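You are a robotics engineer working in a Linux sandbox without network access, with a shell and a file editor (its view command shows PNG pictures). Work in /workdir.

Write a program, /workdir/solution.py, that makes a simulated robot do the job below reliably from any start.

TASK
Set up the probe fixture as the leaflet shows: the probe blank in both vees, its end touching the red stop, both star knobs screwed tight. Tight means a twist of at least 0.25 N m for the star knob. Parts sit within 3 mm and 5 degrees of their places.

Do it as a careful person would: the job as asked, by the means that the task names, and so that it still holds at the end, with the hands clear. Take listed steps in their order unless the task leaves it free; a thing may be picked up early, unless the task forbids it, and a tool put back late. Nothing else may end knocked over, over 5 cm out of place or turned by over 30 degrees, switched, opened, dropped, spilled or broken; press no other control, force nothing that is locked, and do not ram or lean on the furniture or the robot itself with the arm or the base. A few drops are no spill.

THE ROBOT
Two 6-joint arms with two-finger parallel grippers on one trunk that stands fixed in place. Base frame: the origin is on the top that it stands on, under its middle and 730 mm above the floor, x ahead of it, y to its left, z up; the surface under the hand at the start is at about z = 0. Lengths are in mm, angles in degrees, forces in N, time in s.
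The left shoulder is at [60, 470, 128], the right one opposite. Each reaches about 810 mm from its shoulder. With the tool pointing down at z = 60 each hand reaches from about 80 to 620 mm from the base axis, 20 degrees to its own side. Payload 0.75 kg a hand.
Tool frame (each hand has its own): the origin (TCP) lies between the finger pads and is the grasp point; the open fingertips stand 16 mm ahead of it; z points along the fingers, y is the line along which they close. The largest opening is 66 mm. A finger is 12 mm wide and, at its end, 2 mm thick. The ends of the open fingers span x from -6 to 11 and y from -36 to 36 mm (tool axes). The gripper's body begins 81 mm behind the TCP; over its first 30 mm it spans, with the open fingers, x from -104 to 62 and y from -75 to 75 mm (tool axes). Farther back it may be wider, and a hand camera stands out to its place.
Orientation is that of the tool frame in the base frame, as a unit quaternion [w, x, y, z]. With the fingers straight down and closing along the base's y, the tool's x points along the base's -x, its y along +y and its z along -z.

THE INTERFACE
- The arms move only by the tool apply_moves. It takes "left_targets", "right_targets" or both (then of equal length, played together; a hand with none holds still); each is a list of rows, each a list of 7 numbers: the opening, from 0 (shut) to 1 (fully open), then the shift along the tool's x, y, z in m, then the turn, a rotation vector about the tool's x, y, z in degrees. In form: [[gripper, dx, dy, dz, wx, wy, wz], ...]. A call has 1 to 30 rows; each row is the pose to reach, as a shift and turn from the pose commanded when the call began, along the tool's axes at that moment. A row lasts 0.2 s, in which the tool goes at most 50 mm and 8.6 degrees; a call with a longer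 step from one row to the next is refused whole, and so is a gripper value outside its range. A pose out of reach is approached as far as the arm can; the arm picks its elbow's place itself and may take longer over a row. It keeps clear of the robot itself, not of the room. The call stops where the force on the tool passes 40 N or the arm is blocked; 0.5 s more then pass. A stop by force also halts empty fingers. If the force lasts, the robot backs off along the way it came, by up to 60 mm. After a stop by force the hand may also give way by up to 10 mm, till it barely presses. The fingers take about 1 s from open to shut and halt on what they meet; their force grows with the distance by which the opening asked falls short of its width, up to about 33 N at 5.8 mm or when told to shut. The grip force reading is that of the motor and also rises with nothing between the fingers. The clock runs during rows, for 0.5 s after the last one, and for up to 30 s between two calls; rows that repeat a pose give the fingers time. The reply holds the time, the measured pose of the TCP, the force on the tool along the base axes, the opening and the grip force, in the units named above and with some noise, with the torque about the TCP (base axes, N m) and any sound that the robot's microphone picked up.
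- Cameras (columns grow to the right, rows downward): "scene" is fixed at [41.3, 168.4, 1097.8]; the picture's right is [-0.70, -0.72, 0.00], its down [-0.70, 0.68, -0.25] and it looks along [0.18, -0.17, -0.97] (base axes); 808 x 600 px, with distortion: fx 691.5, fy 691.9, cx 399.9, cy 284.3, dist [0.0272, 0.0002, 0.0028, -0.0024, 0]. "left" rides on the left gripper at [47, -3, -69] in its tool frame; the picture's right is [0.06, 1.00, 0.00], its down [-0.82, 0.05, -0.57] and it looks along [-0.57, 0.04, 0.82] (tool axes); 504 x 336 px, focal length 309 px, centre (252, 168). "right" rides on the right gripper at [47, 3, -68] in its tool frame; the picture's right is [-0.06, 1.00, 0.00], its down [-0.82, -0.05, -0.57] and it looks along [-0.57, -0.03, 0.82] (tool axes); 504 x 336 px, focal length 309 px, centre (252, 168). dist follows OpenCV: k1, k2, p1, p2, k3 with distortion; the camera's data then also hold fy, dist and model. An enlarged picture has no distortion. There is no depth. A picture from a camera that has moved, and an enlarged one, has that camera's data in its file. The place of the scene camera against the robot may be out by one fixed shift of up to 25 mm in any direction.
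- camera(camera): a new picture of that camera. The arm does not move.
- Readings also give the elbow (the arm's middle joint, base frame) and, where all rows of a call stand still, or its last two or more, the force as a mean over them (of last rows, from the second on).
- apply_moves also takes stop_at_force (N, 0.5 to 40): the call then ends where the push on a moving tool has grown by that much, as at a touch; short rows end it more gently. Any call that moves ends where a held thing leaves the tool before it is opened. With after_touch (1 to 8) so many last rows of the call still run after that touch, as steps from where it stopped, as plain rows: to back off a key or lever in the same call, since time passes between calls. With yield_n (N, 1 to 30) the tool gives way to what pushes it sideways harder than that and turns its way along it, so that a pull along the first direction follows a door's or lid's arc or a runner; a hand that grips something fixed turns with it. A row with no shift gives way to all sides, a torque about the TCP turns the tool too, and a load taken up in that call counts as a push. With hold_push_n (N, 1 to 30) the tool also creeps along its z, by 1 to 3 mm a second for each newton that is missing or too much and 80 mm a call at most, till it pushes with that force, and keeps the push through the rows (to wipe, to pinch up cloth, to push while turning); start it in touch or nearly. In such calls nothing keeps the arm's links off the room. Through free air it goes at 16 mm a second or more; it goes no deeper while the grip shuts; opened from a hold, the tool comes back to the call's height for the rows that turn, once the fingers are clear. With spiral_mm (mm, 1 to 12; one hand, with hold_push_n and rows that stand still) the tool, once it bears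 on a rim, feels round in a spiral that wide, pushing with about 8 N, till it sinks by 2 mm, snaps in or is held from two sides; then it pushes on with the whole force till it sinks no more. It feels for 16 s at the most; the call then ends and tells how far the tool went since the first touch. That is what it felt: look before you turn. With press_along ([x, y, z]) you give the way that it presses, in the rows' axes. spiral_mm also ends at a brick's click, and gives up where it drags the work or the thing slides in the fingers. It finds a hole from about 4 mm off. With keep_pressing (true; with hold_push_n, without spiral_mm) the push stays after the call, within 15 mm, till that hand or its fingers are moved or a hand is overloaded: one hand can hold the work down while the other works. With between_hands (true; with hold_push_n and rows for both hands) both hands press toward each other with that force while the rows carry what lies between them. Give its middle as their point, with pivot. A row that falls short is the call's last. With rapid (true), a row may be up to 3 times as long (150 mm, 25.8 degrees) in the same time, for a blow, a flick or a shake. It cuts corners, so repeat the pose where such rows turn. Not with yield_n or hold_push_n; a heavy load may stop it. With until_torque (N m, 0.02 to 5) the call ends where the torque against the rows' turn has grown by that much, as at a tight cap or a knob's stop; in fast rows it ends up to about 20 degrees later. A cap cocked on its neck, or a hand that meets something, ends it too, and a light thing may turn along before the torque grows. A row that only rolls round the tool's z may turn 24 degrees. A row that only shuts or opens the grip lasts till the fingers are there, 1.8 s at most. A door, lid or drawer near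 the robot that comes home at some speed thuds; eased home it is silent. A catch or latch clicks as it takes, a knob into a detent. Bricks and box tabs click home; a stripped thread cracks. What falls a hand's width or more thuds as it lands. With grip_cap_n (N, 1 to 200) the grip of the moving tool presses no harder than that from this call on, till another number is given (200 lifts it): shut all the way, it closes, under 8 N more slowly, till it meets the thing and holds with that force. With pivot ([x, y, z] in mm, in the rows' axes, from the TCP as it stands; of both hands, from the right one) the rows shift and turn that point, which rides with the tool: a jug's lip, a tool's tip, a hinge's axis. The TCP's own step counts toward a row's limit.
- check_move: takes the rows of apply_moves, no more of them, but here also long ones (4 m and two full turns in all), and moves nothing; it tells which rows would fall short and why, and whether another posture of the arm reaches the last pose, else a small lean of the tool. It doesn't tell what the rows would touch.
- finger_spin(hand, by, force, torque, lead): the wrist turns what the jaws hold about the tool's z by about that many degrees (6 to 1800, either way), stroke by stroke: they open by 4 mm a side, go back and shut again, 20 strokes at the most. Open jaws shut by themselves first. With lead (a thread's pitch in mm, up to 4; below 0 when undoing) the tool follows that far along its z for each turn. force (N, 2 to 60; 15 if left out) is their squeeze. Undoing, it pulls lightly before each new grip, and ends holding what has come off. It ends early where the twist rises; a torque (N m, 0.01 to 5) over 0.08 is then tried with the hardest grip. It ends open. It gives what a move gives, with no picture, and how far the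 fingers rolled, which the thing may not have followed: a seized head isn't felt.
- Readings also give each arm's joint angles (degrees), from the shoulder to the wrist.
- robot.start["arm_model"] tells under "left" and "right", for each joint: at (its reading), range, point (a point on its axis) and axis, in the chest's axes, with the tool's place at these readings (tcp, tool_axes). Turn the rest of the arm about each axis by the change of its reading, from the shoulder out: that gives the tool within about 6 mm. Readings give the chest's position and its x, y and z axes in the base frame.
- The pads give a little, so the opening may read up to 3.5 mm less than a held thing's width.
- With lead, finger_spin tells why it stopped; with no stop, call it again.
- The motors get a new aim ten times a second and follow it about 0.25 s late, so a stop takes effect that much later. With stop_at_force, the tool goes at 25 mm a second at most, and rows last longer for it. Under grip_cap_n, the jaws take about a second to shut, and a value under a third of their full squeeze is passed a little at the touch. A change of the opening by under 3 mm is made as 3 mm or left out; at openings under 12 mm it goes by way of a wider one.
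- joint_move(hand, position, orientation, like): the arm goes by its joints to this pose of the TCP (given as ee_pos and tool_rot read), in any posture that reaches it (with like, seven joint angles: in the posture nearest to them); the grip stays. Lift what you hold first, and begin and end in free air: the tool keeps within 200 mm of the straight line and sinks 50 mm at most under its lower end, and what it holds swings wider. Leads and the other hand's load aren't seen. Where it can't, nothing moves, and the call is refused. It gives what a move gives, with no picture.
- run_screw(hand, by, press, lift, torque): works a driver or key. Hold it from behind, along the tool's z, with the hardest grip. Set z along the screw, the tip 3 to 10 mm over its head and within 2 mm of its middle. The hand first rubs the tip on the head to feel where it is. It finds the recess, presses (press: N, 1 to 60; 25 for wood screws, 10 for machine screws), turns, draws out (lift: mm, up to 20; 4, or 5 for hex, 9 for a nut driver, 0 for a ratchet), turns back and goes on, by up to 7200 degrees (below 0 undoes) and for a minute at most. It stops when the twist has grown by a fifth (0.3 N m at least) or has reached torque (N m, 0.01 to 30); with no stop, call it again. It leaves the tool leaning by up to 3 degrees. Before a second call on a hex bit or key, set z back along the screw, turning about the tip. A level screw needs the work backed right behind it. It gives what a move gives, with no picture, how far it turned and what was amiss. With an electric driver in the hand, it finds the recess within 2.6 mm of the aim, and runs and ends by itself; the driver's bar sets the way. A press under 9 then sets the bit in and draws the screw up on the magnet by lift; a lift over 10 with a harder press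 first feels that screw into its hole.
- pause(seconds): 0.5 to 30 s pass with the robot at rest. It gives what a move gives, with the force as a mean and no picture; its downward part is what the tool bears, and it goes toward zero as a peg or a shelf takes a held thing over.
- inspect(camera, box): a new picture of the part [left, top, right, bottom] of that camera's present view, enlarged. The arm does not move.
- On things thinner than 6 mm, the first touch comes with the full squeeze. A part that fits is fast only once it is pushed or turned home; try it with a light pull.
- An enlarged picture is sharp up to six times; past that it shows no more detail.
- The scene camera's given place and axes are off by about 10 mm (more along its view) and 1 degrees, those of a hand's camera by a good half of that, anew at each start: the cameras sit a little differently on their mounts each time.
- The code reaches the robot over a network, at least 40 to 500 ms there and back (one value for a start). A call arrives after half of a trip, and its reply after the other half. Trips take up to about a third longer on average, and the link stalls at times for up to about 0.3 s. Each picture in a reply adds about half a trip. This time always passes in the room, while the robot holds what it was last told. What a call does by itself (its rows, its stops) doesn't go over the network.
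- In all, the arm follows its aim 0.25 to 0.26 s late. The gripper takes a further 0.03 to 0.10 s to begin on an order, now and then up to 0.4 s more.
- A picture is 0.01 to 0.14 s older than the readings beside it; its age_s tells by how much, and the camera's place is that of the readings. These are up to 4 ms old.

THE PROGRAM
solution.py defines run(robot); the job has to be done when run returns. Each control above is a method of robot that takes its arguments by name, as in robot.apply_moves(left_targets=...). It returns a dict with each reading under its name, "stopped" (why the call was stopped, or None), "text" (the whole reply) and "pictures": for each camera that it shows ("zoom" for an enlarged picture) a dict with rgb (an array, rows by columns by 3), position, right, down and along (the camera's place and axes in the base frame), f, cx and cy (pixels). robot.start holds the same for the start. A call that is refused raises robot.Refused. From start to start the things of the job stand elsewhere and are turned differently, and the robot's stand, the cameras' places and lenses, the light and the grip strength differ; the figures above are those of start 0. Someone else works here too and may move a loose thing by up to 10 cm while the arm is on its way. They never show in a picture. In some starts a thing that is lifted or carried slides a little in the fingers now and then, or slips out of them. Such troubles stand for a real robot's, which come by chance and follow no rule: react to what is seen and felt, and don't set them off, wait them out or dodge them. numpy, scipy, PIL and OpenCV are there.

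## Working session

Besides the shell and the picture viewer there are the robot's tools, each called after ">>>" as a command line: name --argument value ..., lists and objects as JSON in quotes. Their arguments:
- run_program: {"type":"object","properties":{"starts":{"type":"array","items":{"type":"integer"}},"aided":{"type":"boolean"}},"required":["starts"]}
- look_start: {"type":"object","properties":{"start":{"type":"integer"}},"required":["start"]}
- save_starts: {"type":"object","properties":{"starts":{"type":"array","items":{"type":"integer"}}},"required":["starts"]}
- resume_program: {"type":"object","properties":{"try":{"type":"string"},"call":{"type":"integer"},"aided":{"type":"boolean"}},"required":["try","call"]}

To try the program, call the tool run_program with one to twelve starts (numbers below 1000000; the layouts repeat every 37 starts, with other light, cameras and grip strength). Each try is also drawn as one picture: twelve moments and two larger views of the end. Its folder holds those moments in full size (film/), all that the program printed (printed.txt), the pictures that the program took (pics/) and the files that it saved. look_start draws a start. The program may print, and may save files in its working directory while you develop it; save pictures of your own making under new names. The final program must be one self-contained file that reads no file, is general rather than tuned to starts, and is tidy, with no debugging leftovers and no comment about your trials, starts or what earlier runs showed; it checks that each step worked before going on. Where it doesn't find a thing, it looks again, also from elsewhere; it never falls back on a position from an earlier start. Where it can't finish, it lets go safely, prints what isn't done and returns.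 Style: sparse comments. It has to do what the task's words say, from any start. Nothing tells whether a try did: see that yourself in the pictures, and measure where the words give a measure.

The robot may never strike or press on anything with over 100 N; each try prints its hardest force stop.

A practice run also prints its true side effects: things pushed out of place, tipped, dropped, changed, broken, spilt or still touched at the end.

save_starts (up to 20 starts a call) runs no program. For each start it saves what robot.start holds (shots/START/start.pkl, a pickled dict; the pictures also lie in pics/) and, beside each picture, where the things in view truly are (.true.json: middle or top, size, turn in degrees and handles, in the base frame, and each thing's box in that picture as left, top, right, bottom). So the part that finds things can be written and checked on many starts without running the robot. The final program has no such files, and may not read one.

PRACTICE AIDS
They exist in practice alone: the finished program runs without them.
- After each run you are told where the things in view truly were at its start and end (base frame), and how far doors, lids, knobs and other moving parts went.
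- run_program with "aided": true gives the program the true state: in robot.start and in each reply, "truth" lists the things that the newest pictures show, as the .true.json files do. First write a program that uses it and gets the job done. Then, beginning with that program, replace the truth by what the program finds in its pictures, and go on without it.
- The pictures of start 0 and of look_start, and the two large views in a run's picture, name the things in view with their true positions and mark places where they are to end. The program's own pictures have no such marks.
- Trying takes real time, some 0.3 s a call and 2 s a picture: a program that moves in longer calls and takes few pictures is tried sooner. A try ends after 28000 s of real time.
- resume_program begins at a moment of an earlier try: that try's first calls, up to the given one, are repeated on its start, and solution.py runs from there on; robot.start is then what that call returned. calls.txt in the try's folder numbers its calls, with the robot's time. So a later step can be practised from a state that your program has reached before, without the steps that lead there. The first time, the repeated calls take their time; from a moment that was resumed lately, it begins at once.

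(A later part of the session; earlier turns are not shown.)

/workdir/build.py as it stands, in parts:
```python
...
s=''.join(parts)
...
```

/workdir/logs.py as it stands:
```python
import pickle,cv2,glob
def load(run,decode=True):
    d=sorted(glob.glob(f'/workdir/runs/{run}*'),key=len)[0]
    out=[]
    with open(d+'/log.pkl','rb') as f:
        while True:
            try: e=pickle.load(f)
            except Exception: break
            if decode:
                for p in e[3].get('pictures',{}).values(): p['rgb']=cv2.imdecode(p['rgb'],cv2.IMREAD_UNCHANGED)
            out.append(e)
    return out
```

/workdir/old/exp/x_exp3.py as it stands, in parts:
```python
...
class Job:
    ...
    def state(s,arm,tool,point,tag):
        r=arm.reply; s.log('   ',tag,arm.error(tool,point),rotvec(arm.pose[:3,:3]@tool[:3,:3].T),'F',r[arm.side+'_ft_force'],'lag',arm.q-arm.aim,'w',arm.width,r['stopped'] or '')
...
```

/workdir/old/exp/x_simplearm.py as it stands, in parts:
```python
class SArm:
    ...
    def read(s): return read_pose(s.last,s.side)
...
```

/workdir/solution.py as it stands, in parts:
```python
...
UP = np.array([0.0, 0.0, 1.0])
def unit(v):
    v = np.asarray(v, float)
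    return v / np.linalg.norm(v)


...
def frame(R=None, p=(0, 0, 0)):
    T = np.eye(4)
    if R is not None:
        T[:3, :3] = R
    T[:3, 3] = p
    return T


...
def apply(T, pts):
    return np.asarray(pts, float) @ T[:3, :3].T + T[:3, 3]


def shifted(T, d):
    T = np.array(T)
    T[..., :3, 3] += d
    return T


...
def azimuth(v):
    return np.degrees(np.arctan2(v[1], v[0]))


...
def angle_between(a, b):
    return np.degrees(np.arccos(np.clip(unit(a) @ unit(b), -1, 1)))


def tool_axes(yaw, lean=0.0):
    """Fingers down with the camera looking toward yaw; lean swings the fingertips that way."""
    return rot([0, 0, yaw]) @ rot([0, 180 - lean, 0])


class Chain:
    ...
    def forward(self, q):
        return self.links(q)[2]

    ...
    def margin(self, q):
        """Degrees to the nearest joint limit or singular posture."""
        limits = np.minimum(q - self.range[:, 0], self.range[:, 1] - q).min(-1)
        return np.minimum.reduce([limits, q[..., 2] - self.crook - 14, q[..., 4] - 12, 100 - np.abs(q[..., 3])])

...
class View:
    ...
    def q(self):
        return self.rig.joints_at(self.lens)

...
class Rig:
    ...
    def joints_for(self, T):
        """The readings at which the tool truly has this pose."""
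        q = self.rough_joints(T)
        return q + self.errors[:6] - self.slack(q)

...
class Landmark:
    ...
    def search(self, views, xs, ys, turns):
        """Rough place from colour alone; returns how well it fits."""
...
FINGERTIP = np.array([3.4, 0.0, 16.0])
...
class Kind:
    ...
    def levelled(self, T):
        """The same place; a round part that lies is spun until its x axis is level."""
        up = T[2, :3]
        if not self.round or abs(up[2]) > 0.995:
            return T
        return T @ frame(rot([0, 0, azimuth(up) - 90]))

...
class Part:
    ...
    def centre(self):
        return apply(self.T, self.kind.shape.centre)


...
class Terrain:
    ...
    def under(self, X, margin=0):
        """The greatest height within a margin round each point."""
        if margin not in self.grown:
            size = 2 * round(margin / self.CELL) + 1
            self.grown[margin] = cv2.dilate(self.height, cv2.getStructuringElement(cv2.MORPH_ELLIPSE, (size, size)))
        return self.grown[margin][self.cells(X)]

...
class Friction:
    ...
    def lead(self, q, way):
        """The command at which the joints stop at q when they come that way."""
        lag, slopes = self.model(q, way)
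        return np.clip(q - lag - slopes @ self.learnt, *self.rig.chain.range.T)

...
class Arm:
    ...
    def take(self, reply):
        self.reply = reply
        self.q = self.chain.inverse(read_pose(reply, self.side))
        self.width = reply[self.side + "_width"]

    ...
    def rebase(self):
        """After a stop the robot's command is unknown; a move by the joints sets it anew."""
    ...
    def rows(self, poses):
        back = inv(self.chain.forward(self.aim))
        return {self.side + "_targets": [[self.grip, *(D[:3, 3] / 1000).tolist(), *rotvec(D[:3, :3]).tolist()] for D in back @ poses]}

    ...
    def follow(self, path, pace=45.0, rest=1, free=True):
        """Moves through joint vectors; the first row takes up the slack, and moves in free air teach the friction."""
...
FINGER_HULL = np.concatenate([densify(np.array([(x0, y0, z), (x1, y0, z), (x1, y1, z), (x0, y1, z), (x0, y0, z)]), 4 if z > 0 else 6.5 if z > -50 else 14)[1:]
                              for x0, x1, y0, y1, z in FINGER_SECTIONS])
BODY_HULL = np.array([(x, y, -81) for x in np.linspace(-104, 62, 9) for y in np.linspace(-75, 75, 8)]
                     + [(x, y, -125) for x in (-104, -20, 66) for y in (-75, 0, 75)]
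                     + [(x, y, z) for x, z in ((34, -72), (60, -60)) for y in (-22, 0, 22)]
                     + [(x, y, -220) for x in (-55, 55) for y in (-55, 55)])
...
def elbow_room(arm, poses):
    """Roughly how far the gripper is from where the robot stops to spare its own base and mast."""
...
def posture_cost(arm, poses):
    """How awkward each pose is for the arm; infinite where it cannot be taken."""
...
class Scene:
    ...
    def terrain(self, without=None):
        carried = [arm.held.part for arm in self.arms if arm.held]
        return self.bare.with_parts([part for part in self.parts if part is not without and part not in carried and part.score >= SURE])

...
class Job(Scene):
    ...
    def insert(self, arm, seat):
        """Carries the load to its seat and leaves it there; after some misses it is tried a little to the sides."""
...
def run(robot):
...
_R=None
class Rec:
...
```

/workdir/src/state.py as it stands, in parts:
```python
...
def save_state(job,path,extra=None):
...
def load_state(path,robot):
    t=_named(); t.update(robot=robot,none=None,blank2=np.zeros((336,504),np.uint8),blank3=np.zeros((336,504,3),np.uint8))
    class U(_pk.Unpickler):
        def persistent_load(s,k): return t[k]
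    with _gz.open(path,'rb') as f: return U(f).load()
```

View /workdir/tmp/m1.png

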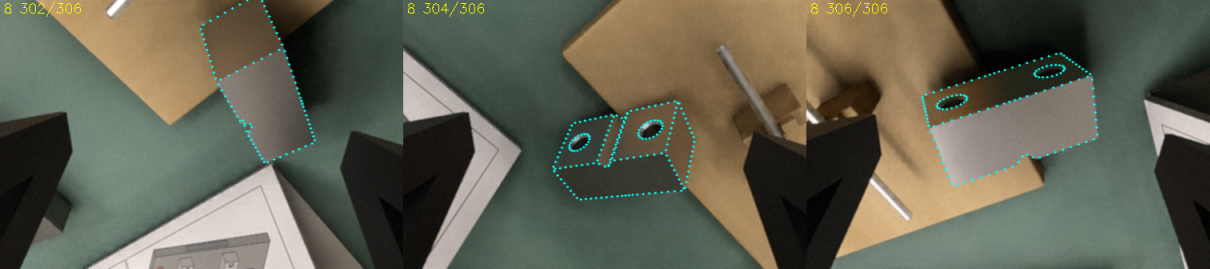

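```bash
cd /workdir && cat replay.py; cat tmp/sc.py; cat src/a_base.py | sed -n 60,132p
```

```text
"""replay a run's own program on its log; dumps states at gauges/engage and checkpoints of the job"""
import sys,os,pickle,zlib,inspect,glob
from logs import load
RUN=sys.argv[1]
d=sorted(glob.glob(f'/workdir/runs/{RUN}*'),key=len)[0]
L=[e for e in load(RUN,False) if not e[1].startswith('note')]
os.makedirs('/workdir/tmp/rp'+RUN,exist_ok=True); os.chdir('/workdir/tmp/rp'+RUN)
exec(open(d+'/solution.py').read())
exec(open('/workdir/src/state.py').read())
def dec(r):
    r=dict(r); r['pictures']={c:dict(p,rgb=cv2.imdecode(p['rgb'],-1)) for c,p in r['pictures'].items()}; return r
class Fake:
    class Refused(Exception): pass
    def __init__(s): s.start=dec(L[0][3]); s.i=0
    def __getattr__(s,name):
        def call(**kw):
            if s.i+1>=len(L): sys.exit()
            if L[s.i+1][0]!=_R.n: raise s.Refused('replayed refusal')
            s.i+=1; assert L[s.i][1]==name,(s.i,name,L[s.i][1]); return dec(L[s.i][3])
        return call
out=open(d+'/trace.pkl','wb')
JOB=[]
_ji=Job.__init__
def ji(s,r): JOB.append(s); _ji(s,r)
Job.__init__=ji
def note(name,**kw):
    job=JOB[0]
    if job.plate is None: return
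    stack=[f.function for f in inspect.stack(0)]
    arm=job.busy
    if arm is None: return
    rec=dict(n=_R.n,name=name,stack=stack[1:8],plate=job.plate.T,side=arm.side,q=arm.q,pose=arm.pose,cam=arm.rig.camera_pose(arm.q),mount=arm.rig.mount,errors=arm.rig.errors,
             load=arm.held and (arm.held.kind.name,arm.held.T),width=arm.width)
    f=inspect.currentframe()
    while f:
        if f.f_code.co_name in('engage','insert') and 'goal' in f.f_locals: rec['goal']=f.f_locals['goal']
        if f.f_code.co_name=='engage': rec['k']=f.f_locals.get('k'); rec['offset']=f.f_locals.get('offset')
        f=f.f_back
    if name=='fit': rec['where']=kw['where']; rec['T']=kw['T']; rec['kind']=kw['kind']
    pickle.dump(rec,out); out.flush()
Rec.put=lambda s,name,kw,r: None
_p=Job.persist
def persist(s,tries,step,*det):
    if step.__name__=='tighten' or step.__name__=='install' and det[0] in (STRAP,KNOB): save_state(s,f'{d}/state{_R.n}.pkl',det)
    return _p(s,tries,step,*det)
Job.persist=persist
run(Fake())
import pickle,re,sys
exec(open('/workdir/src/a_base.py').read())
np.set_printoptions(suppress=True,linewidth=200,precision=1)
rows=[]
for run in ('011_start7','016_start7','016_start32'):
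    model,chest,out=pickle.load(open(f'/workdir/runs/{run}/check.pkl','rb'))
    ch={h:Chain(model[h],np.array(chest)) for h in ('left','right')}
    for o in out:
        h,P,t=o[:3]; g=o[3] if len(o)>3 else 1
        m=re.search(r'\(row (\d+): ([^;]*);',t)
        if not m or 'body' not in m.group(2): continue
        k=int(m.group(1))-1
        if k<2: continue
        q=ch[h].inverse((P[k]+P[k-1])/2)
        T=(P[k]+P[k-1])/2
        if np.hypot(*(T[:2,3]-ch[h].shoulder[:2]))>280: continue
        q[0]=0; T=ch[h].forward(q); T[:2,3]-=ch[h].shoulder[:2]
        rows.append((T,q,g,run))
T=np.array([r[0] for r in rows]); Q=np.array([r[1] for r in rows]); G=np.array([r[2] for r in rows])
pickle.dump((T,Q,G),open('/workdir/tmp/sc.pkl','wb'))
print(len(T))
X=np.array([(0, 38, -42), (0, -38, -42), (0, 0, -120)],float)@T[:,:3,:3].transpose(0,2,1)+T[:,None,:3,3]
d=X-np.minimum(X[...,2:],[[25],[25],[150]])*UP
room=(np.linalg.norm(d,axis=-1)-[148,148,160]).min(-1)
tilt=np.degrees(np.arccos(-T[:,2,2]))
sys.path.insert(0,'/workdir'); from plot import plot
r=np.hypot(T[:,0,3],T[:,1,3])
ims=[plot([(v[G==g],room[G==g]) for g in (1,.25)],title=n) for n,v in (('z',T[:,2,3]),('tilt',tilt),('roll',Q[:,5]),('elbow',Q[:,2]))]
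bins=[(tilt>a)&(tilt<=b) for a,b in((0,15),(15,25),(25,35),(35,45),(45,70))]
ims+=[plot([(r[b],T[b,2,3]) for b in bins],title='r z'),plot([(Q[b,2],Q[b,4]) for b in bins],title='elbow q4'),plot([(Q[b,2],Q[b,1]) for b in bins],title='elbow shoulder'),plot([(Q[b,5],r[b]) for b in bins],title='roll r')]
cv2.imwrite('/workdir/tmp/m.png',np.vstack([np.hstack(ims[:4]),np.hstack(ims[4:])]))
def azimuth(v):
    return np.degrees(np.arctan2(v[1], v[0]))


def wrap(a):
    return (a + 180) % 360 - 180


def angle_between(a, b):
    return np.degrees(np.arccos(np.clip(unit(a) @ unit(b), -1, 1)))


def tool_axes(yaw, lean=0.0):
    """Fingers down with the camera looking toward yaw; lean swings the fingertips that way."""
    return rot([0, 0, yaw]) @ rot([0, 180 - lean, 0])


class Chain:
    """Kinematics of one arm: waist, shoulder, elbow, forearm roll, wrist pitch, wrist roll."""

    def __init__(self, model, chest):
        keep = [0, 1, 3, 4, 5, 6]
        pts = np.array(model["point"])[keep]
        self.shoulder = pts[1] + chest
        self.upper = np.linalg.norm(pts[2] - pts[1])
        self.fore = np.linalg.norm(pts[4] - pts[2])
        self.hand = np.linalg.norm(np.array(model["tcp"]) - pts[4])
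        self.range = np.array(model["range"])[keep] + [4, -4]
        d, out = pts[2] - pts[1], heading(azimuth(pts[4] - pts[1]))
        self.crook = np.degrees(np.arctan2(d @ out, d[2])) - model["at"][1]

    def links(self, q):
        """Joint origins, joint axes and the tool frame."""
        Rw = rot([0, 0, q[0]])
        side = Rw[:, 1]
        elbow = self.shoulder + Rw @ rot([0, q[1] + self.crook, 0]) @ UP * self.upper
        Rf = Rw @ rot([0, q[1] + q[2], 0])
        wrist = elbow + Rf[:, 2] * self.fore
        Rr = Rf @ rot([0, 0, q[3]])
        Rt = Rr @ rot([0, q[4], 0]) @ rot([0, 0, q[5]])
        origins = np.array([self.shoulder, self.shoulder, elbow, wrist, wrist, wrist])
        axes = np.array([UP, side, side, Rf[:, 2], Rr[:, 1], Rt[:, 2]])
        return origins, axes, frame(Rt, wrist + Rt[:, 2] * self.hand)

    def forward(self, q):
        return self.links(q)[2]

    def inverse(self, T):
        """Elbow-up joint angles of one pose or many; out of reach the arm is stretched."""
        w = T[..., :3, 3] - T[..., :3, 2] * self.hand - self.shoulder
        c = np.clip(((w * w).sum(-1) - self.upper ** 2 - self.fore ** 2) / (2 * self.upper * self.fore), -1, 1)
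        waist, bend = np.arctan2(w[..., 1], w[..., 0]), np.arccos(c)
        lean = np.arctan2(np.hypot(w[..., 0], w[..., 1]), w[..., 2]) - np.arctan2(self.fore * np.sin(bend), self.upper + self.fore * c)
        cw, sw, cp, sp = np.cos(waist), np.sin(waist), np.cos(lean + bend), np.sin(lean + bend)
        M = np.stack([cp * cw, cp * sw, -sp, -sw, cw, 0 * cw, sp * cw, sp * sw, cp], -1).reshape(*np.shape(c), 3, 3) @ T[..., :3, :3]
        q = np.stack([waist, lean, bend, np.arctan2(M[..., 1, 2], M[..., 0, 2]), np.arccos(np.clip(M[..., 2, 2], -1, 1)),
                      np.arctan2(M[..., 2, 1], -M[..., 2, 0])], -1)
        return np.degrees(q) + [0, -self.crook, self.crook, 0, 0, 0]

    def margin(self, q):
        """Degrees to the nearest joint limit or singular posture."""
        limits = np.minimum(q - self.range[:, 0], self.range[:, 1] - q).min(-1)
        return np.minimum.reduce([limits, q[..., 2] - self.crook - 14, q[..., 4] - 12, 100 - np.abs(q[..., 3])])

    def overhang(self, q):
        """How far the upper arm swings out past the room that a wall beside the robot, with what hangs on it, may leave."""
        out, waist = self.upper * np.sin(np.radians(q[..., 1])), np.radians(q[..., 0])
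        return out * np.sin(waist) * np.sign(self.shoulder[1]) - np.interp(out * np.cos(waist), [-110, -45], [15, 72])


def read_pose(reply, side):
    w, x, y, z = reply[side + "_tool_rot"]
    return frame(Rotation.from_quat([x, y, z, w]).as_matrix(), reply[side + "_ee_pos"])
```

```bash
cd /workdir && cat src/state.py; cat build.py; cat > state_at.py <<'EOF'
"""replay a run's own program up to the first plan at or after each given call; saves the job there"""
import sys,os,pickle,glob
from logs import load
RUN=sys.argv[1]; CALLS=[int(a) for a in sys.argv[2:]]
d=sorted(glob.glob(f'/workdir/runs/{RUN}*'),key=len)[0]
L=[e for e in load(RUN,False) if not e[1].startswith('note')]
os.makedirs('/workdir/tmp/rp'+RUN,exist_ok=True); os.chdir('/workdir/tmp/rp'+RUN)
exec(open(d+'/solution.py').read())
exec(open('/workdir/src/state.py').read())
def dec(r):
    r=dict(r); r['pictures']={c:dict(p,rgb=cv2.imdecode(p['rgb'],-1)) for c,p in r['pictures'].items()}; return r
class Fake:
    class Refused(Exception): pass
    def __init__(s): s.start=dec(L[0][3]); s.i=0
    def __getattr__(s,name):
        def call(**kw):
            if s.i+1>=len(L): sys.exit()
            if L[s.i+1][0]!=_R.n: raise s.Refused('replayed refusal')
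            s.i+=1; assert L[s.i][1]==name,(s.i,name,L[s.i][1]); return dec(L[s.i][3])
        return call
JOB=[]; _ji=Job.__init__
def ji(s,r): JOB.append(s); _ji(s,r)
Job.__init__=ji
note=note_fit=lambda *a,**k:None
Rec.put=lambda s,name,kw,r: None
_pt=plan_transfer
def plan_transfer(arms,terrain,mat,part,seat):
    if _R.n>=CALLS[0]:
        save_state(JOB[0],f'{d}/state{_R.n}.pkl',(part,seat)); print('saved',_R.n); CALLS.pop(0)
        if not CALLS: sys.exit()
    return _pt(arms,terrain,mat,part,seat)
run(Fake())
EOF
export OMP_NUM_THREADS=1; (python state_at.py 018_start32 209 > tmp/o1.txt 2>&1 &); python state_at.py 018_start8 306; sleep 3; cat tmp/o1.txt
```

```text
import pickle as _pk, gzip as _gz
def _named():
    t={k:v for k,v in globals().items() if isinstance(v,(Kind,Shape)) and k.isupper()}
    for k,v in list(t.items()):
        if isinstance(v,Kind): t[k+'.shape']=v.shape
    for k,v in FURNISHINGS.items():
        for i,(s,T) in enumerate(v): t['F%s%d'%(k,i)]=s
    t.update({k:v for k,v in globals().items() if isinstance(v,type) and k in 'Job Scene Arm Rig Chain Friction Calibration Landmark Part Load View Terrain'.split() or k.startswith('is_')})
    return t
def save_state(job,path,extra=None):
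    ids={id(v):k for k,v in _named().items()}; ids[id(job.arms[0].robot)]='robot'
    class P(_pk.Pickler):
        def persistent_id(s,o):
            if isinstance(o,np.ndarray) and o.ndim>1 and o.shape[-2:]==(336,504) and o.ndim==3: return 'none'
            if isinstance(o,np.ndarray) and o.shape[:2]==(336,504) and id(o) not in keep: return 'blank%d'%o.ndim
            return ids.get(id(o))
    keep={id(a) for p in job.parts for v in p.views for a in (v.rgb,v.hidden)}
    with _gz.open(path,'wb',1) as f: P(f).dump((job,extra))
def load_state(path,robot):
    t=_named(); t.update(robot=robot,none=None,blank2=np.zeros((336,504),np.uint8),blank3=np.zeros((336,504,3),np.uint8))
    class U(_pk.Unpickler):
        def persistent_load(s,k): return t[k]
    with _gz.open(path,'rb') as f: return U(f).load()
import glob,sys
parts=[open(f).read() for f in sorted(glob.glob('/workdir/src/[a-k]_*.py'))]
s=''.join(parts)
if 'final' in sys.argv: s=''.join(l for l in s.splitlines(True) if not l.rstrip().endswith('#D'))
else: s+='\n'+open('/workdir/src/dev.py').read()
compile(s,'solution.py','exec'); open('/workdir/solution.py','w').write(s); print(s.count('\n'),'lines')
saved 306
saved 209
```

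```bash
cd /workdir && python build.py >/dev/null && cp solution.py tmp/sol_dev.py && cat src/state.py >> solution.py && cat >> solution.py <<'EOF'

def run(robot):
    job,(part,seat)=load_state('/workdir/runs/018_start32/state209.pkl',robot)
    arm=job.arms[0]; arm.take(robot.start); arm.rebase(); arm.grip=0.35
    out_=unit((part.centre-arm.chain.shoulder)*[1,1,0]); az=azimuth(out_)
    arm.follow([arm.rig.joints_for(frame(tool_axes(az,-10),part.centre+out_*110+UP*110))])
    res=[]
    for yaw in range(-180,180,15):
        for lean in (-50,-40,-30,-20,-10,0,10,20,30,40,50):
            R=tool_axes(az+yaw,lean)
            if (R[:,2]@out_)>0.05: continue
            tip=np.r_[part.centre[:2],24.0]
            T=frame(R,tip-R@FINGERTIP); q=arm.rig.joints_for(T)
            if arm.chain.margin(q)<0 or abs(q[5])>170: continue
            P=[arm.chain.forward(arm.friction.lead(arm.rig.joints_for(shifted(T,d*out_+h*UP)),np.zeros(6))) for d,h in ((70,30),(30,0),(0,0))]
            try: t=robot.check_move(**arm.rows(np.array(P)))['text']
            except robot.Refused as r: t='refused '+str(r)
            res.append((yaw,lean,q,P,float(elbow_room(arm,T)),t))
    _pk.dump(res,open('check.pkl','wb')); print(len(res))
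EOF
```

```text
(no output)
```

>>> run_program --starts '[32]' --aided true

```text
start 32: the program ran to its end; ended at 21 s after 139 calls; force stops 0; side effects: none; picture: runs/019_start32/film.png
truly, at the start (base frame, mm): tooling plate middle [249.0, -27.0, 37.0], turned 124.0 degrees; dowel pin middle [246.0, 370.0, 24.0], turned -10.0 degrees; dowel pin middle [84.0, 364.0, 15.0], turned -94.0 degrees; dowel pin middle [245.0, 240.0, 24.0], turned -90.0 degrees; dowel pin middle [287.0, 198.0, 24.0], turned -132.0 degrees; dowelled vee block middle [443.0, 344.0, 20.0], turned 59.0 degrees; heel post middle [321.0, -227.0, 22.0], turned 166.0 degrees; strap clamp middle [287.0, -273.0, 15.0], turned -89.0 degrees; thick washer middle [240.0, -423.0, 19.0], turned -89.0 degrees; dowelled vee block middle [304.0, 379.0, 20.0], turned -118.0 degrees; heel post middle [373.0, -442.0, 31.0], turned -73.0 degrees; strap clamp middle [212.0, -334.0, 15.0], turned 125.0 degrees; thick washer middle [241.0, -463.0, 19.0], turned -89.0 degrees; end stop middle [425.0, -460.0, 31.0], turned 107.0 degrees; height setter middle [496.0, -248.0, 17.0], turned 112.0 degrees; probe blank middle [395.0, 265.0, 31.0], turned -90.0 degrees
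truly, at the end (base frame, mm): tooling plate middle [249.0, -27.0, 37.0], turned 124.0 degrees; dowel pin middle [246.0, 370.0, 24.0], turned -10.0 degrees; dowel pin middle [84.0, 364.0, 15.0], turned -94.0 degrees; dowel pin middle [245.0, 240.0, 24.0], turned -90.0 degrees; dowel pin middle [287.0, 198.0, 24.0], turned -132.0 degrees; dowelled vee block middle [443.0, 344.0, 20.0], turned 59.0 degrees; heel post middle [321.0, -227.0, 22.0], turned 166.0 degrees; strap clamp middle [287.0, -273.0, 15.0], turned -89.0 degrees; thick washer middle [240.0, -423.0, 19.0], turned -89.0 degrees; dowelled vee block middle [304.0, 379.0, 20.0], turned -118.0 degrees; heel post middle [373.0, -442.0, 31.0], turned -73.0 degrees; strap clamp middle [212.0, -334.0, 15.0], turned 125.0 degrees; thick washer middle [241.0, -463.0, 19.0], turned -89.0 degrees; end stop middle [425.0, -460.0, 31.0], turned 107.0 degrees; height setter middle [496.0, -248.0, 17.0], turned 112.0 degrees; probe blank middle [395.0, 265.0, 31.0], turned -90.0 degrees
137
```

```bash
cd /workdir && cp tmp/sol_dev.py solution.py && cat > tmp/sc6.py <<'EOF'
import pickle,re,sys,numpy as np
np.set_printoptions(suppress=True,linewidth=200,precision=0)
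R=pickle.load(open(f'/workdir/runs/{sys.argv[1]}/check.pkl','rb'))
print(R[0][-1][:600])
tab={}
for yaw,lean,q,P,room,t in R:
    m=re.search(r'\(row (\d+): ([^;]*); short by ([\d.]+) mm and ([\d.]+)',t)
    tab[yaw,lean]='%s%s%2.0f/%3.0f'%(m.group(1),'b' if 'body' in m.group(2) else '?',float(m.group(3)),room) if m else (' OK /%3.0f'%room if 'refused' not in t else 'ref')
leans=(-50,-40,-30,-20,-10,0,10,20,30,40,50); print('    ',' '.join('%8d'%l for l in leans))
for yaw in range(-180,180,15): print('%4d'%yaw,' '.join('%8s'%tab.get((yaw,l),'') for l in leans))
EOF
python tmp/sc6.py 019_start32
```

```text
left hand would fall short: row 2, 3 (row 2: the arm would meet the robot's body; short by 7.0 mm and 0.0 degrees; no clear posture reaches the last pose from here)
          -50      -40      -30      -20      -10        0       10       20       30       40       50
-180                                                                                                   
-165                                              2b 7/-51                                             
-150                                              2b11/-51 3b29/-40 3b20/-33                           
-135                                              2b12/-50 2b 3/-40 3b23/-42 3b17/-36 3b 7/-30         
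-120                                              2b15/-50 2b 5/-40 3b23/-42 3b20/-45 3b16/-43 3b12/-38
-105                                     2b23/-52 2b14/-49 2b 5/-41 3b26/-42 3b23/-45 3b20/-50 3b25/-51
 -90 2b24/-58 2b20/-55 2b19/-49 2b14/-45 2b11/-45 2b 7/-48 2b 8/-46 2b 5/-42 3b30/-45 3b28/-50 2b14/-56
 -75 2b 5/-43 2b 9/-46 2b11/-49 2b11/-45 2b10/-42 2b 6/-47 2b 9/-52                                    
 -60 3b23/-31 3b27/-32 2b 4/-38 2b 8/-43 2b11/-42 2b12/-46                                             
 -45 3b23/-25 3b22/-25 3b22/-26 3b30/-32 2b 5/-39 2b10/-46                                             
 -30 3b17/-16 3b17/-17 3b16/-18 3b17/-20 3b27/-29 2b 4/-45                                             
 -15 3b 9/ -7 3b 6/ -8 3b 8/ -9 3b 8/-19 3b14/-22 3b26/-45                                             
   0  OK / -2  OK / -3  OK / -4  OK /-19 3b12/-21 3b24/-45                                             
  15  OK /-12  OK /-13  OK /-14 3b 7/-19 3b18/-22 3b31/-45                                             
  30  OK /-21  OK /-21 3b 5/-22 3b13/-25 3b23/-33 2b 4/-45                                             
  45  OK /-28 3b 8/-29 3b14/-30 3b21/-37 3b28/-42 2b 6/-46                                             
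  60 3b 6/-34 3b13/-38 3b18/-43 3b22/-45 3b27/-42 2b 9/-46                                             
  75 3b17/-48 3b25/-52 3b20/-49 3b21/-45 3b28/-42 2b 9/-47 2b18/-52                                    
  90 2b21/-62 3b27/-55 3b28/-49 2b 5/-45 2b 8/-45 2b 8/-48 2b11/-46 2b15/-42 2b16/-45 2b18/-50 2b20/-56
 105                                     2b12/-52 2b11/-49 2b12/-41 2b13/-42 2b13/-45 2b14/-50 2b11/-46
 120                                              2b14/-50 2b13/-40 2b11/-42 2b 8/-43 3b32/-37 3b27/-32
 135                                              2b14/-50 2b 9/-40 3b32/-39 3b26/-31 3b20/-26 3b20/-25
 150                                              2b10/-51 3b31/-37 3b22/-28 3b15/-20                  
 165                                              2b 6/-51 3b24/-28                                    
```

```bash
cd /workdir && export OMP_NUM_THREADS=1 && cat > tmp/st.py <<'EOF'
import sys,types,pickle; sys.path.insert(0,'/workdir')
exec(open('/workdir/solution.py').read()); exec(open('/workdir/src/state.py').read())
def state(run,n): return load_state(f'/workdir/runs/{run}/state{n}.pkl',types.SimpleNamespace())
EOF
cat > tmp/p2.py <<'EOF'
exec(open('/workdir/tmp/st.py').read())
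job,(part,seat)=state('018_start8',306); k=part.kind; t=job.terrain(part); arm=job.arms[0]
print(part.T, job.leaflets[0][:3,3])
poses=(k.levelled(part.T)@k.likenesses)[None]@k.grasps[:,None]
for g in range(len(poses)):
    for l in range(poses.shape[1]):
        T=poses[g,l]
        if T[2,2]<-0.53 and abs(T[2,1])<.62:
            F=np.concatenate([(FINGER_HULL+[0,(k.widths[g]+6)/2,0])*[1,s,1] for s in(1,-1)])
            X=apply(T,F);B=apply(T,BODY_HULL)
            print(g,l,k.widths[g],'tilt %.0f'%angle_between(T[:3,2],-UP),'post %.1f'%posture_cost(arm,T),'tight %.1f body %.1f'%((X[:,2]-t.under(X)).min(),(B[:,2]-t.under(B,12)).min()))
EOF
python tmp/p2.py
```

```text
[[  0.32  -0.91  -0.25 459.57]
 [ -0.     0.27  -0.96 290.23]
 [  0.95   0.31   0.08  21.31]
 [  0.     0.     0.     1.  ]] [492.  48.   0.]
140 0 52.0 tilt 57 post 2.7 tight 6.3 body -33.8
141 0 52.0 tilt 57 post 2.7 tight 8.0 body -32.2
142 0 52.0 tilt 52 post 2.2 tight 6.2 body -22.3
143 0 52.0 tilt 52 post 2.2 tight 8.1 body -20.5
144 0 52.0 tilt 48 post 1.9 tight 6.2 body -40.1
145 0 52.0 tilt 48 post 1.9 tight 8.2 body -37.3
146 0 52.0 tilt 39 post 1.3 tight 6.3 body -48.6
147 0 52.0 tilt 39 post 1.3 tight 8.7 body -46.2
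148 0 52.0 tilt 26 post 0.6 tight -25.3 body -53.6
149 0 52.0 tilt 26 post 0.6 tight -19.0 body -50.9
150 0 52.0 tilt 19 post 0.3 tight -21.5 body -53.8
151 0 52.0 tilt 19 post 0.3 tight -18.6 body -51.0
152 0 52.0 tilt 20 post 0.4 tight -23.6 body -51.2
153 0 52.0 tilt 20 post 0.4 tight -23.5 body -48.4
154 0 52.0 tilt 31 post 0.8 tight -19.0 body -44.0
155 0 52.0 tilt 31 post 0.8 tight -16.4 body -44.1
156 0 52.0 tilt 39 post 1.3 tight -11.7 body -44.6
157 0 52.0 tilt 39 post 1.3 tight -11.0 body -42.2
158 0 52.0 tilt 43 post 1.6 tight -10.3 body -40.3
159 0 52.0 tilt 43 post 1.6 tight -8.1 body -40.8
160 0 52.0 tilt 48 post 1.9 tight -9.4 body -37.5
161 0 52.0 tilt 48 post 1.9 tight -7.4 body -35.4
162 0 52.0 tilt 57 post 2.7 tight -2.4 body -29.2
163 0 52.0 tilt 57 post 2.7 tight -2.3 body -27.5
174 1 52.0 tilt 57 post 2.7 tight -3.9 body -50.0
175 1 52.0 tilt 57 post 2.7 tight -2.2 body -48.4
176 1 52.0 tilt 48 post 1.9 tight -6.5 body -32.1
177 1 52.0 tilt 48 post 1.9 tight -4.5 body -30.1
178 1 52.0 tilt 43 post 1.6 tight -6.4 body -38.6
179 1 52.0 tilt 43 post 1.6 tight -9.6 body -36.4
180 1 52.0 tilt 39 post 1.3 tight -12.8 body -40.5
181 1 52.0 tilt 39 post 1.3 tight -10.4 body -38.2
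182 1 52.0 tilt 31 post 0.8 tight -16.3 body -49.3
183 1 52.0 tilt 31 post 0.8 tight -16.4 body -46.7
184 1 52.0 tilt 20 post 0.4 tight -19.9 body -49.7
185 1 52.0 tilt 20 post 0.4 tight -22.5 body -46.9
186 1 52.0 tilt 19 post 0.3 tight -26.9 body -51.3
187 1 52.0 tilt 19 post 0.3 tight -24.0 body -51.1
188 1 52.0 tilt 26 post 0.6 tight -18.2 body -51.3
189 1 52.0 tilt 26 post 0.6 tight -20.9 body -54.0
190 1 52.0 tilt 39 post 1.3 tight 6.3 body -50.5
191 1 52.0 tilt 39 post 1.3 tight 8.7 body -50.8
192 1 52.0 tilt 48 post 1.9 tight 6.2 body -48.7
193 1 52.0 tilt 48 post 1.9 tight 8.2 body -46.6
194 1 52.0 tilt 52 post 2.3 tight 6.2 body -40.9
195 1 52.0 tilt 52 post 2.3 tight 8.1 body -41.7
196 1 52.0 tilt 57 post 2.7 tight 6.3 body -41.6
197 1 52.0 tilt 57 post 2.7 tight 8.0 body -35.5
```

```bash
cd /workdir && for f in runs/01[578]_start*/log.txt; do awk -v f=$(basename $(dirname $f)) '/ plan /{p=$0} /MISHAP/ && !/no way|fell short|no place/ {if(n++<3){split(p,a," "); print f, substr($0,1,100) " <<" substr(p,1,70); w=1; next}} w && / examine [^f]/{print "        ->", substr($0,1,130); w=0}' $f; done | sed 's/MISHAP//; s/the left arm was stopped: stopped in//; s/the right arm was stopped: stopped in//; s/  */ /g' | cut -c1-190 | tail -70
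```

```text
015_start0 530|1054 the heel post would not go in <<461|936 plan heel post right cost 1.9 tilts 20 20 [259.31 126.47 10.
 -> 545|1084 examine heel post [ 120.64 -158.7 21.84] moved [-0.14 0. 0.31] tilt 0 score 0.78 T1
015_start0 614|1228 the probe blank is no longer where it was <<610|1219 plan probe blank right cost 0.0 tilts 0 0 [176.94 -25.51 43
 -> 623|1246 examine probe blank [263.92 36.31 45.75] moved [ 1.57 -2.37 0.24] tilt 89 score 0.62 T3
015_start1 267|451 the dowel pin would not go in <<204|359 plan dowel pin left cost 0.1 tilts 0 0 [379.14 36.51 8. ]
 -> 282|475 examine dowel pin [281.29 121.47 14.89] moved [ 0.28 0.95 -0.63] tilt 0 score 0.73 T0
015_start1 802|1331 the washer is no longer where it was <<798|1322 plan washer left cost 0.7 tilts 0 0 [432.66 124.7 56.3 ]
 -> 807|1339 examine washer [184.51 64.11 8.06] moved [-15.88 2.91 5.95] tilt 40 score 0.00 T16
015_start14 493|788 the end stop would not go in <<430|702 plan end stop left cost 4.7 tilts 45 45 [417.71 88.16 10. 
 -> 508|811 examine end stop [153.08 0.69 9.23] moved [ 1.74 0.3 -1.36] tilt 90 score 0.79 T1
015_start16 234|388 the dowel pin is no longer where it was <<231|381 plan dowel pin left cost 6.1 tilts 40 50 [398.83 24.01 8. 
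 -> 239|398 examine dowel pin [405.31 240.56 23.95] moved [-1.26 12.03 -0.23] tilt 0 score 0.21 T94
015_start16 250|427 the dowel pin is no longer where it was <<247|417 plan dowel pin left cost 12.0 tilts 0 0 relay [250.39 50.39 
 -> 255|434 examine dowel pin [261.92 276.9 12.71] moved [ 2.22 14.43 1.51] tilt 90 score 0.45 T41
015_start16 276|481 the dowel pin is no longer where it was <<273|472 plan dowel pin left cost 12.0 tilts 1 0 relay [250.39 50.39 
 -> 281|488 examine dowel pin [260.59 259.8 12.8 ] moved [ 0.06 -5.45 2.45] tilt 90 score 0.45 T54
015_start22 162|306 the dowel pin is no longer where it was <<158|296 plan dowel pin right cost 6.7 tilts 45 45 [440.31 -65.31 8.
 -> 168|320 examine dowel pin [263.08 117.2 6.23] moved [-9.77 -3.2 2.98] tilt 83 score 0.00 T12
015_start28 251|427 the fingers did not close on the dowel pin as they should <<241|407 plan dowel pin right cost 6.0 tilts 45 45 [239.11 -71.29 8.
 -> 258|440 examine dowel pin [193.09 276.14 16.93] moved [-6.44 -3.59 3.49] tilt 90 score 0.52 T83
015_start28 274|474 the dowel pin is no longer where it was <<270|463 plan dowel pin left cost 6.1 tilts 45 45 [239.11 -71.29 8. 
 -> 279|483 examine dowel pin [196.72 254.74 13.07] moved [-1.71 10.64 0.13] tilt 90 score 0.63 T90
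015_start28 291|507 the fingers did not close on the dowel pin as they should <<281|489 plan dowel pin left cost 6.1 tilts 45 45 [239.11 -71.29 8. 
 -> 297|517 examine dowel pin [197.46 254.32 13.02] moved [-1.97 9.36 0.1 ] tilt 90 score 0.65 T90
015_start32 253|451 the fingers did not close on the dowel pin as they should <<242|430 plan dowel pin left cost 6.0 tilts 45 45 [230.22 18.07 8. 
 -> 259|461 examine dowel pin [198.32 248.1 16.51] moved [-0.26 -7.58 3.39] tilt 90 score 0.59 T52
015_start32 284|517 the fingers did not close on the dowel pin as they should <<274|498 plan dowel pin right cost 6.7 tilts 50 40 [230.22 18.07 8.
 -> 292|535 examine dowel pin [ 89.15 364.33 14.81] moved [-0.26 0.11 -0.05] tilt 0 score 0.74 T0
015_start32 311|569 the fingers did not close on the dowel pin as they should <<301|553 plan dowel pin left cost 7.6 tilts 45 45 [230.22 18.07 8. 
 -> 317|582 examine dowel pin [ 89.3 364.2 14.91] moved [ 0.15 -0.13 0.1 ] tilt 0 score 0.69 T0
015_start9 440|764 the heel post is no longer where it was <<436|754 plan heel post left cost 5.0 tilts 45 45 [204.48 88.59 10. 
 -> 445|773 examine heel post [320.31 -21.77 7.7 ] moved [0.18 0.71 0.1 ] tilt 90 score 0.64 T1
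017_start1 671|1132 the washer cannot be put down as it is held <<660|1116 plan washer right cost 2.0 tilts 10 10 [402.47 29.69 56.3 
 -> 686|1155 examine washer [180.48 -0.22 2.01] moved [-0.36 -0.74 -0.15] tilt 0 score 0.65 T0
017_start14 350|598 row 8 (left hand): the held thing left the tool; <<339|580 plan vee block left cost 0.0 tilts 0 0 [399.26 31.12 22. ]
 -> 356|606 examine vee block [328.21 210.67 19.47] moved [-0.48 -0.58 -0.6 ] tilt 0 score 0.82 T2
017_start28 340|577 row 6 (left hand): the held thing left the tool; <<327|556 plan vee block left cost 0.2 tilts 0 0 [223.07 -76.37 22. ]
 -> 345|584 examine vee block [315.7 66.74 30.76] moved [-17.01 2.39 19.48] tilt 82 score 0.01 T103
017_start28 646|1054 row 14 (right hand): the held thing left the t <<633|1034 plan washer right cost 0.9 tilts 10 10 [230.74 31.82 56.3 
 -> 651|1065 examine washer [283.29 4.03 33.71] moved [22.5 -0.16 9.67] tilt 67 score 0.34 T122
017_start36 641|1105 row 7 (right hand): the held thing left the to <<630|1087 plan strap clamp right cost 1.4 tilts 20 20 [301.68 99.96 
 -> 647|1114 examine strap clamp [ 327.13 -218.47 13.82] moved [-1.82 -4.07 -0.86] tilt 0 score 0.65 T2
017_start9 527|889 row 7 (right hand): the held thing left the too <<516|874 plan strap clamp right cost 1.2 tilts 20 20 [309.7 98.87 4
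 -> 533|898 examine strap clamp [ 211.42 -135.26 13.92] moved [ 2.68 0.23 -0.73] tilt 0 score 0.78 T1
018_start11 429|802 the heel post is no longer where it was <<426|793 plan heel post right cost 10.3 tilts 45 45 [360.26 -20.26 10
 -> 436|819 examine heel post [ 370.13 -309.44 16.45] moved [-0.09 -0.07 -0.41] tilt 90 score 0.70 T2
018_start11 447|840 the heel post cannot be put down as it is held <<436|819 plan heel post right cost 10.4 tilts 45 45 [360.26 -20.26 10
 -> 464|878 examine heel post [111.54 232.54 21.27] moved [ 1.06 -0.03 -1.22] tilt 0 score 0.73 T2
018_start16 410|653 the height setter cannot be put down as it is held <<399|632 plan height setter right cost 15.8 tilts 45 45 relay [238.84 
 -> 428|684 examine height setter [251.59 63.18 17.76] moved [ 0.53 0.17 -0.65] tilt 180 score 0.82 T1
018_start22 534|884 the heel post is no longer where it was <<530|874 plan heel post left cost 5.0 tilts 40 50 [355.12 11.99 10. 
 -> 539|892 examine heel post [279.08 -41.98 11.56] moved [-2.34 16.96 3.56] tilt 103 score 0.00 T15
018_start31 433|816 the end stop cannot be put down as it is held <<378|730 plan end stop left cost 4.7 tilts 40 50 [197.28 44.07 10. 
 -> 450|851 examine end stop [471.03 0.9 9.86] moved [ 0.74 -0.48 0.19] tilt 90 score 0.85 T0
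018_start8 299|537 row 7 (left hand): the held thing left the tool; <<286|508 plan vee block left cost 1.4 tilts 17 30 [355.23 84. 22. 
 -> 306|552 examine vee block [456.79 279.62 22.19] moved [ 8.94 22.27 -4.16] tilt 85 score 0.67 T1
```

```bash
cd /workdir && awk -F'|' '$1>=378 && $1<=480' runs/018_start31/log.txt | cut -c1-150 | grep -v "plate agr\|near 14\|at grasp"; echo; awk -F'|' '$1>=399 && $1<=411' runs/018_start16/log.txt | cut -c1-170 | grep -v "plate agr\|near \|at grasp"; echo;  awk -F'|' '$1>=426 && $1<=448' runs/018_start11/log.txt | cut -c1-170 | grep -v "plate agr"
```

```text
378|730 examine end stop [311.38 101.4    9.74] moved [ 0.64  1.15 -1.03] tilt 90 score 0.84 T1
378|730 plan end stop left cost 4.7 tilts 40 50  [197.28  44.07  10.  ]
381|738   near 40 [-0.04  0.02  0.04] share 0.87
387|748   shut w 18.2 off 2.4 [ 0.26  0.   -0.53]
389|751   gauge 0 [0.86 0.86 0.87] [ 0.17  0.04 -0.41] [ 0.03 -0.07  0.03] w 18.2
392|757   gauge 0 [0.89 0.89 0.89] [0.06 0.06 0.02] [-0.07  0.05 -0.09] w 18.2
395|762   over [-1.38 -0.54 -0.25]
397|766   over [-0.23 -0.07  0.53]
398|768   in [ 0.03 -0.81  3.09] [-2.3, 4.5, 6.4]
399|769   in [-0.15 -0.37  2.71] [-1.7, 3.6, 7.9]
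399|769   missed
403|773   gauge 0 [0.91 0.91 0.91] [-0.09  0.01 -0.26] [-0.01 -0.45 -0.02] w 18.2
406|779   over [-0.18 -0.8  -0.49]
407|781   in [-0.21 -0.46  2.84] [-1.1, 4.5, 8.0]
408|782   in [-0.11 -0.57  2.75] [-3.7, 9.7, 10.2]
408|782   missed
412|786   gauge 0 [0.91 0.91 0.91] [-0.18 -0.16 -0.29] [ 0.19 -0.67  0.23] w 18.2
415|792   over [-1.16 -0.54  0.3 ]
417|795   over [0.37 0.61 0.01]
418|797   in [-0.18 -0.58  2.75] [-2.8, 4.8, 8.2]
419|799   in [ 0.81 -1.4   3.24] [-2.2, 10.4, 9.3]
419|799   missed
423|803   gauge 0 [0.88 0.88 0.88] [-0.61 -0.09 -0.95] [ 0.16 -2.05  0.2 ] w 18.5
426|808   over [-0.46  0.34 -1.11]
427|810   in [-0.1  -1.08  3.51] [-1.1, 2.5, 6.8]
428|812   in [ 0.82 -1.89  3.1 ] [-1.2, 4.8, 5.6]
428|812   missed
432|816   gauge 7 [0.77 0.83 0.83] [-1.12  0.23 -2.48] [-0.25 -4.44 -0.36] w 18.2
433|816 MISHAP the end stop cannot be put down as it is held
435|820   gauge 0 [0.83 0.83 0.83] [-0.11  0.05  0.16] [-0.05 -0.01 -0.07] w 18.2
438|828   gauge 0 [0.86 0.86 0.86] [-0.16 -0.02  0.14] [ 0.   -0.22  0.  ] w 18.2
441|834   set down -1.280474656670913 [-0.8, -1.5, 2.8]
448|846 examine first end stop [471.02   1.02   9.98] tilt 90 score 0.85
450|851 examine end stop [471.03   0.9    9.86] moved [ 0.74 -0.48  0.19] tilt 90 score 0.85 T0
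450|851 plan end stop left cost 5.8 tilts 40 50  [197.21  44.08  10.  ]
453|860   near 40 [0.02 0.05 0.  ] share 0.83
459|870   shut w 18.5 off 0.2 [ 0.24  0.   -0.37]
461|872   gauge 0 [0.86 0.86 0.88] [ 0.58  0.06 -0.43] [0.04 0.03 0.05] w 18.2
464|880   gauge 0 [0.89 0.89 0.89] [0.21 0.06 0.02] [-0.12  0.27 -0.15] w 18.2
467|885   over [ 0.3  -0.07  0.35]
468|887   in [ 0.18 -0.28  3.18] [-2.6, 4.3, 6.8]
469|888   in [ 0.36 -0.39  3.04] [-4.5, 5.2, 12.4]
469|888   missed
473|893   gauge 0 [0.91 0.91 0.91] [-0.28  0.1  -0.31] [-0.15 -0.84 -0.18] w 18.2
476|898   over [1.23 0.67 0.81]
478|901   over [0.02 0.6  0.35]
479|903   in [-0.29  0.51  0.91] [-0.4, -1.9, 1.7]
480|904   down 0 5 [-0.27 -0.08  0.18] [-2.6, 3.3, 1.7]

399|632 examine height setter [ 414.48 -184.37   17.23] moved [0.2  0.22 0.14] tilt 180 score 0.82 T1
399|632 plan height setter right cost 15.8 tilts 45 45 relay [238.84  48.84  12.  ]
408|651   shut w 22.6 off 0.3 [ 0.08  0.   -0.1 ]
410|653   gauge 0 [0.73 0.73 0.73] [ 0.11  0.06 -0.94] [ 0.06 -0.61 -0.09] w 22.6
410|653 MISHAP the height setter cannot be put down as it is held

426|793 examine heel post [ 370.22 -309.37   16.86] moved [-0.03 -0.4   0.05] tilt 90 score 0.74 T2
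426|793 plan heel post right cost 10.3 tilts 45 45  [360.26 -20.26  10.  ]
429|802   near 40 [-0.    0.    0.01] share 0.20
429|802 MISHAP the heel post is no longer where it was
434|812 examine first heel post [ 369.99 -309.12   16.89] tilt 90 score 0.78
436|819 examine heel post [ 370.13 -309.44   16.45] moved [-0.09 -0.07 -0.41] tilt 90 score 0.70 T2
436|819 plan heel post right cost 10.4 tilts 45 45  [360.26 -20.26  10.  ]
439|829   near 40 [-0.    0.01  0.04] share 0.26
442|833   near 14 [-0.    0.05  0.04] share 0.30
444|837   at grasp [ 0.78 -0.09  0.77] opening 30
445|838   shut w 14.4 off 0.1 [ 0.02  0.   -0.14]
447|840   gauge 0 [0.7  0.7  0.71] [ 0.75  0.05 -0.05] [-0.13 -0.1  -0.13] w 14.4
447|840 MISHAP the heel post cannot be put down as it is held
```

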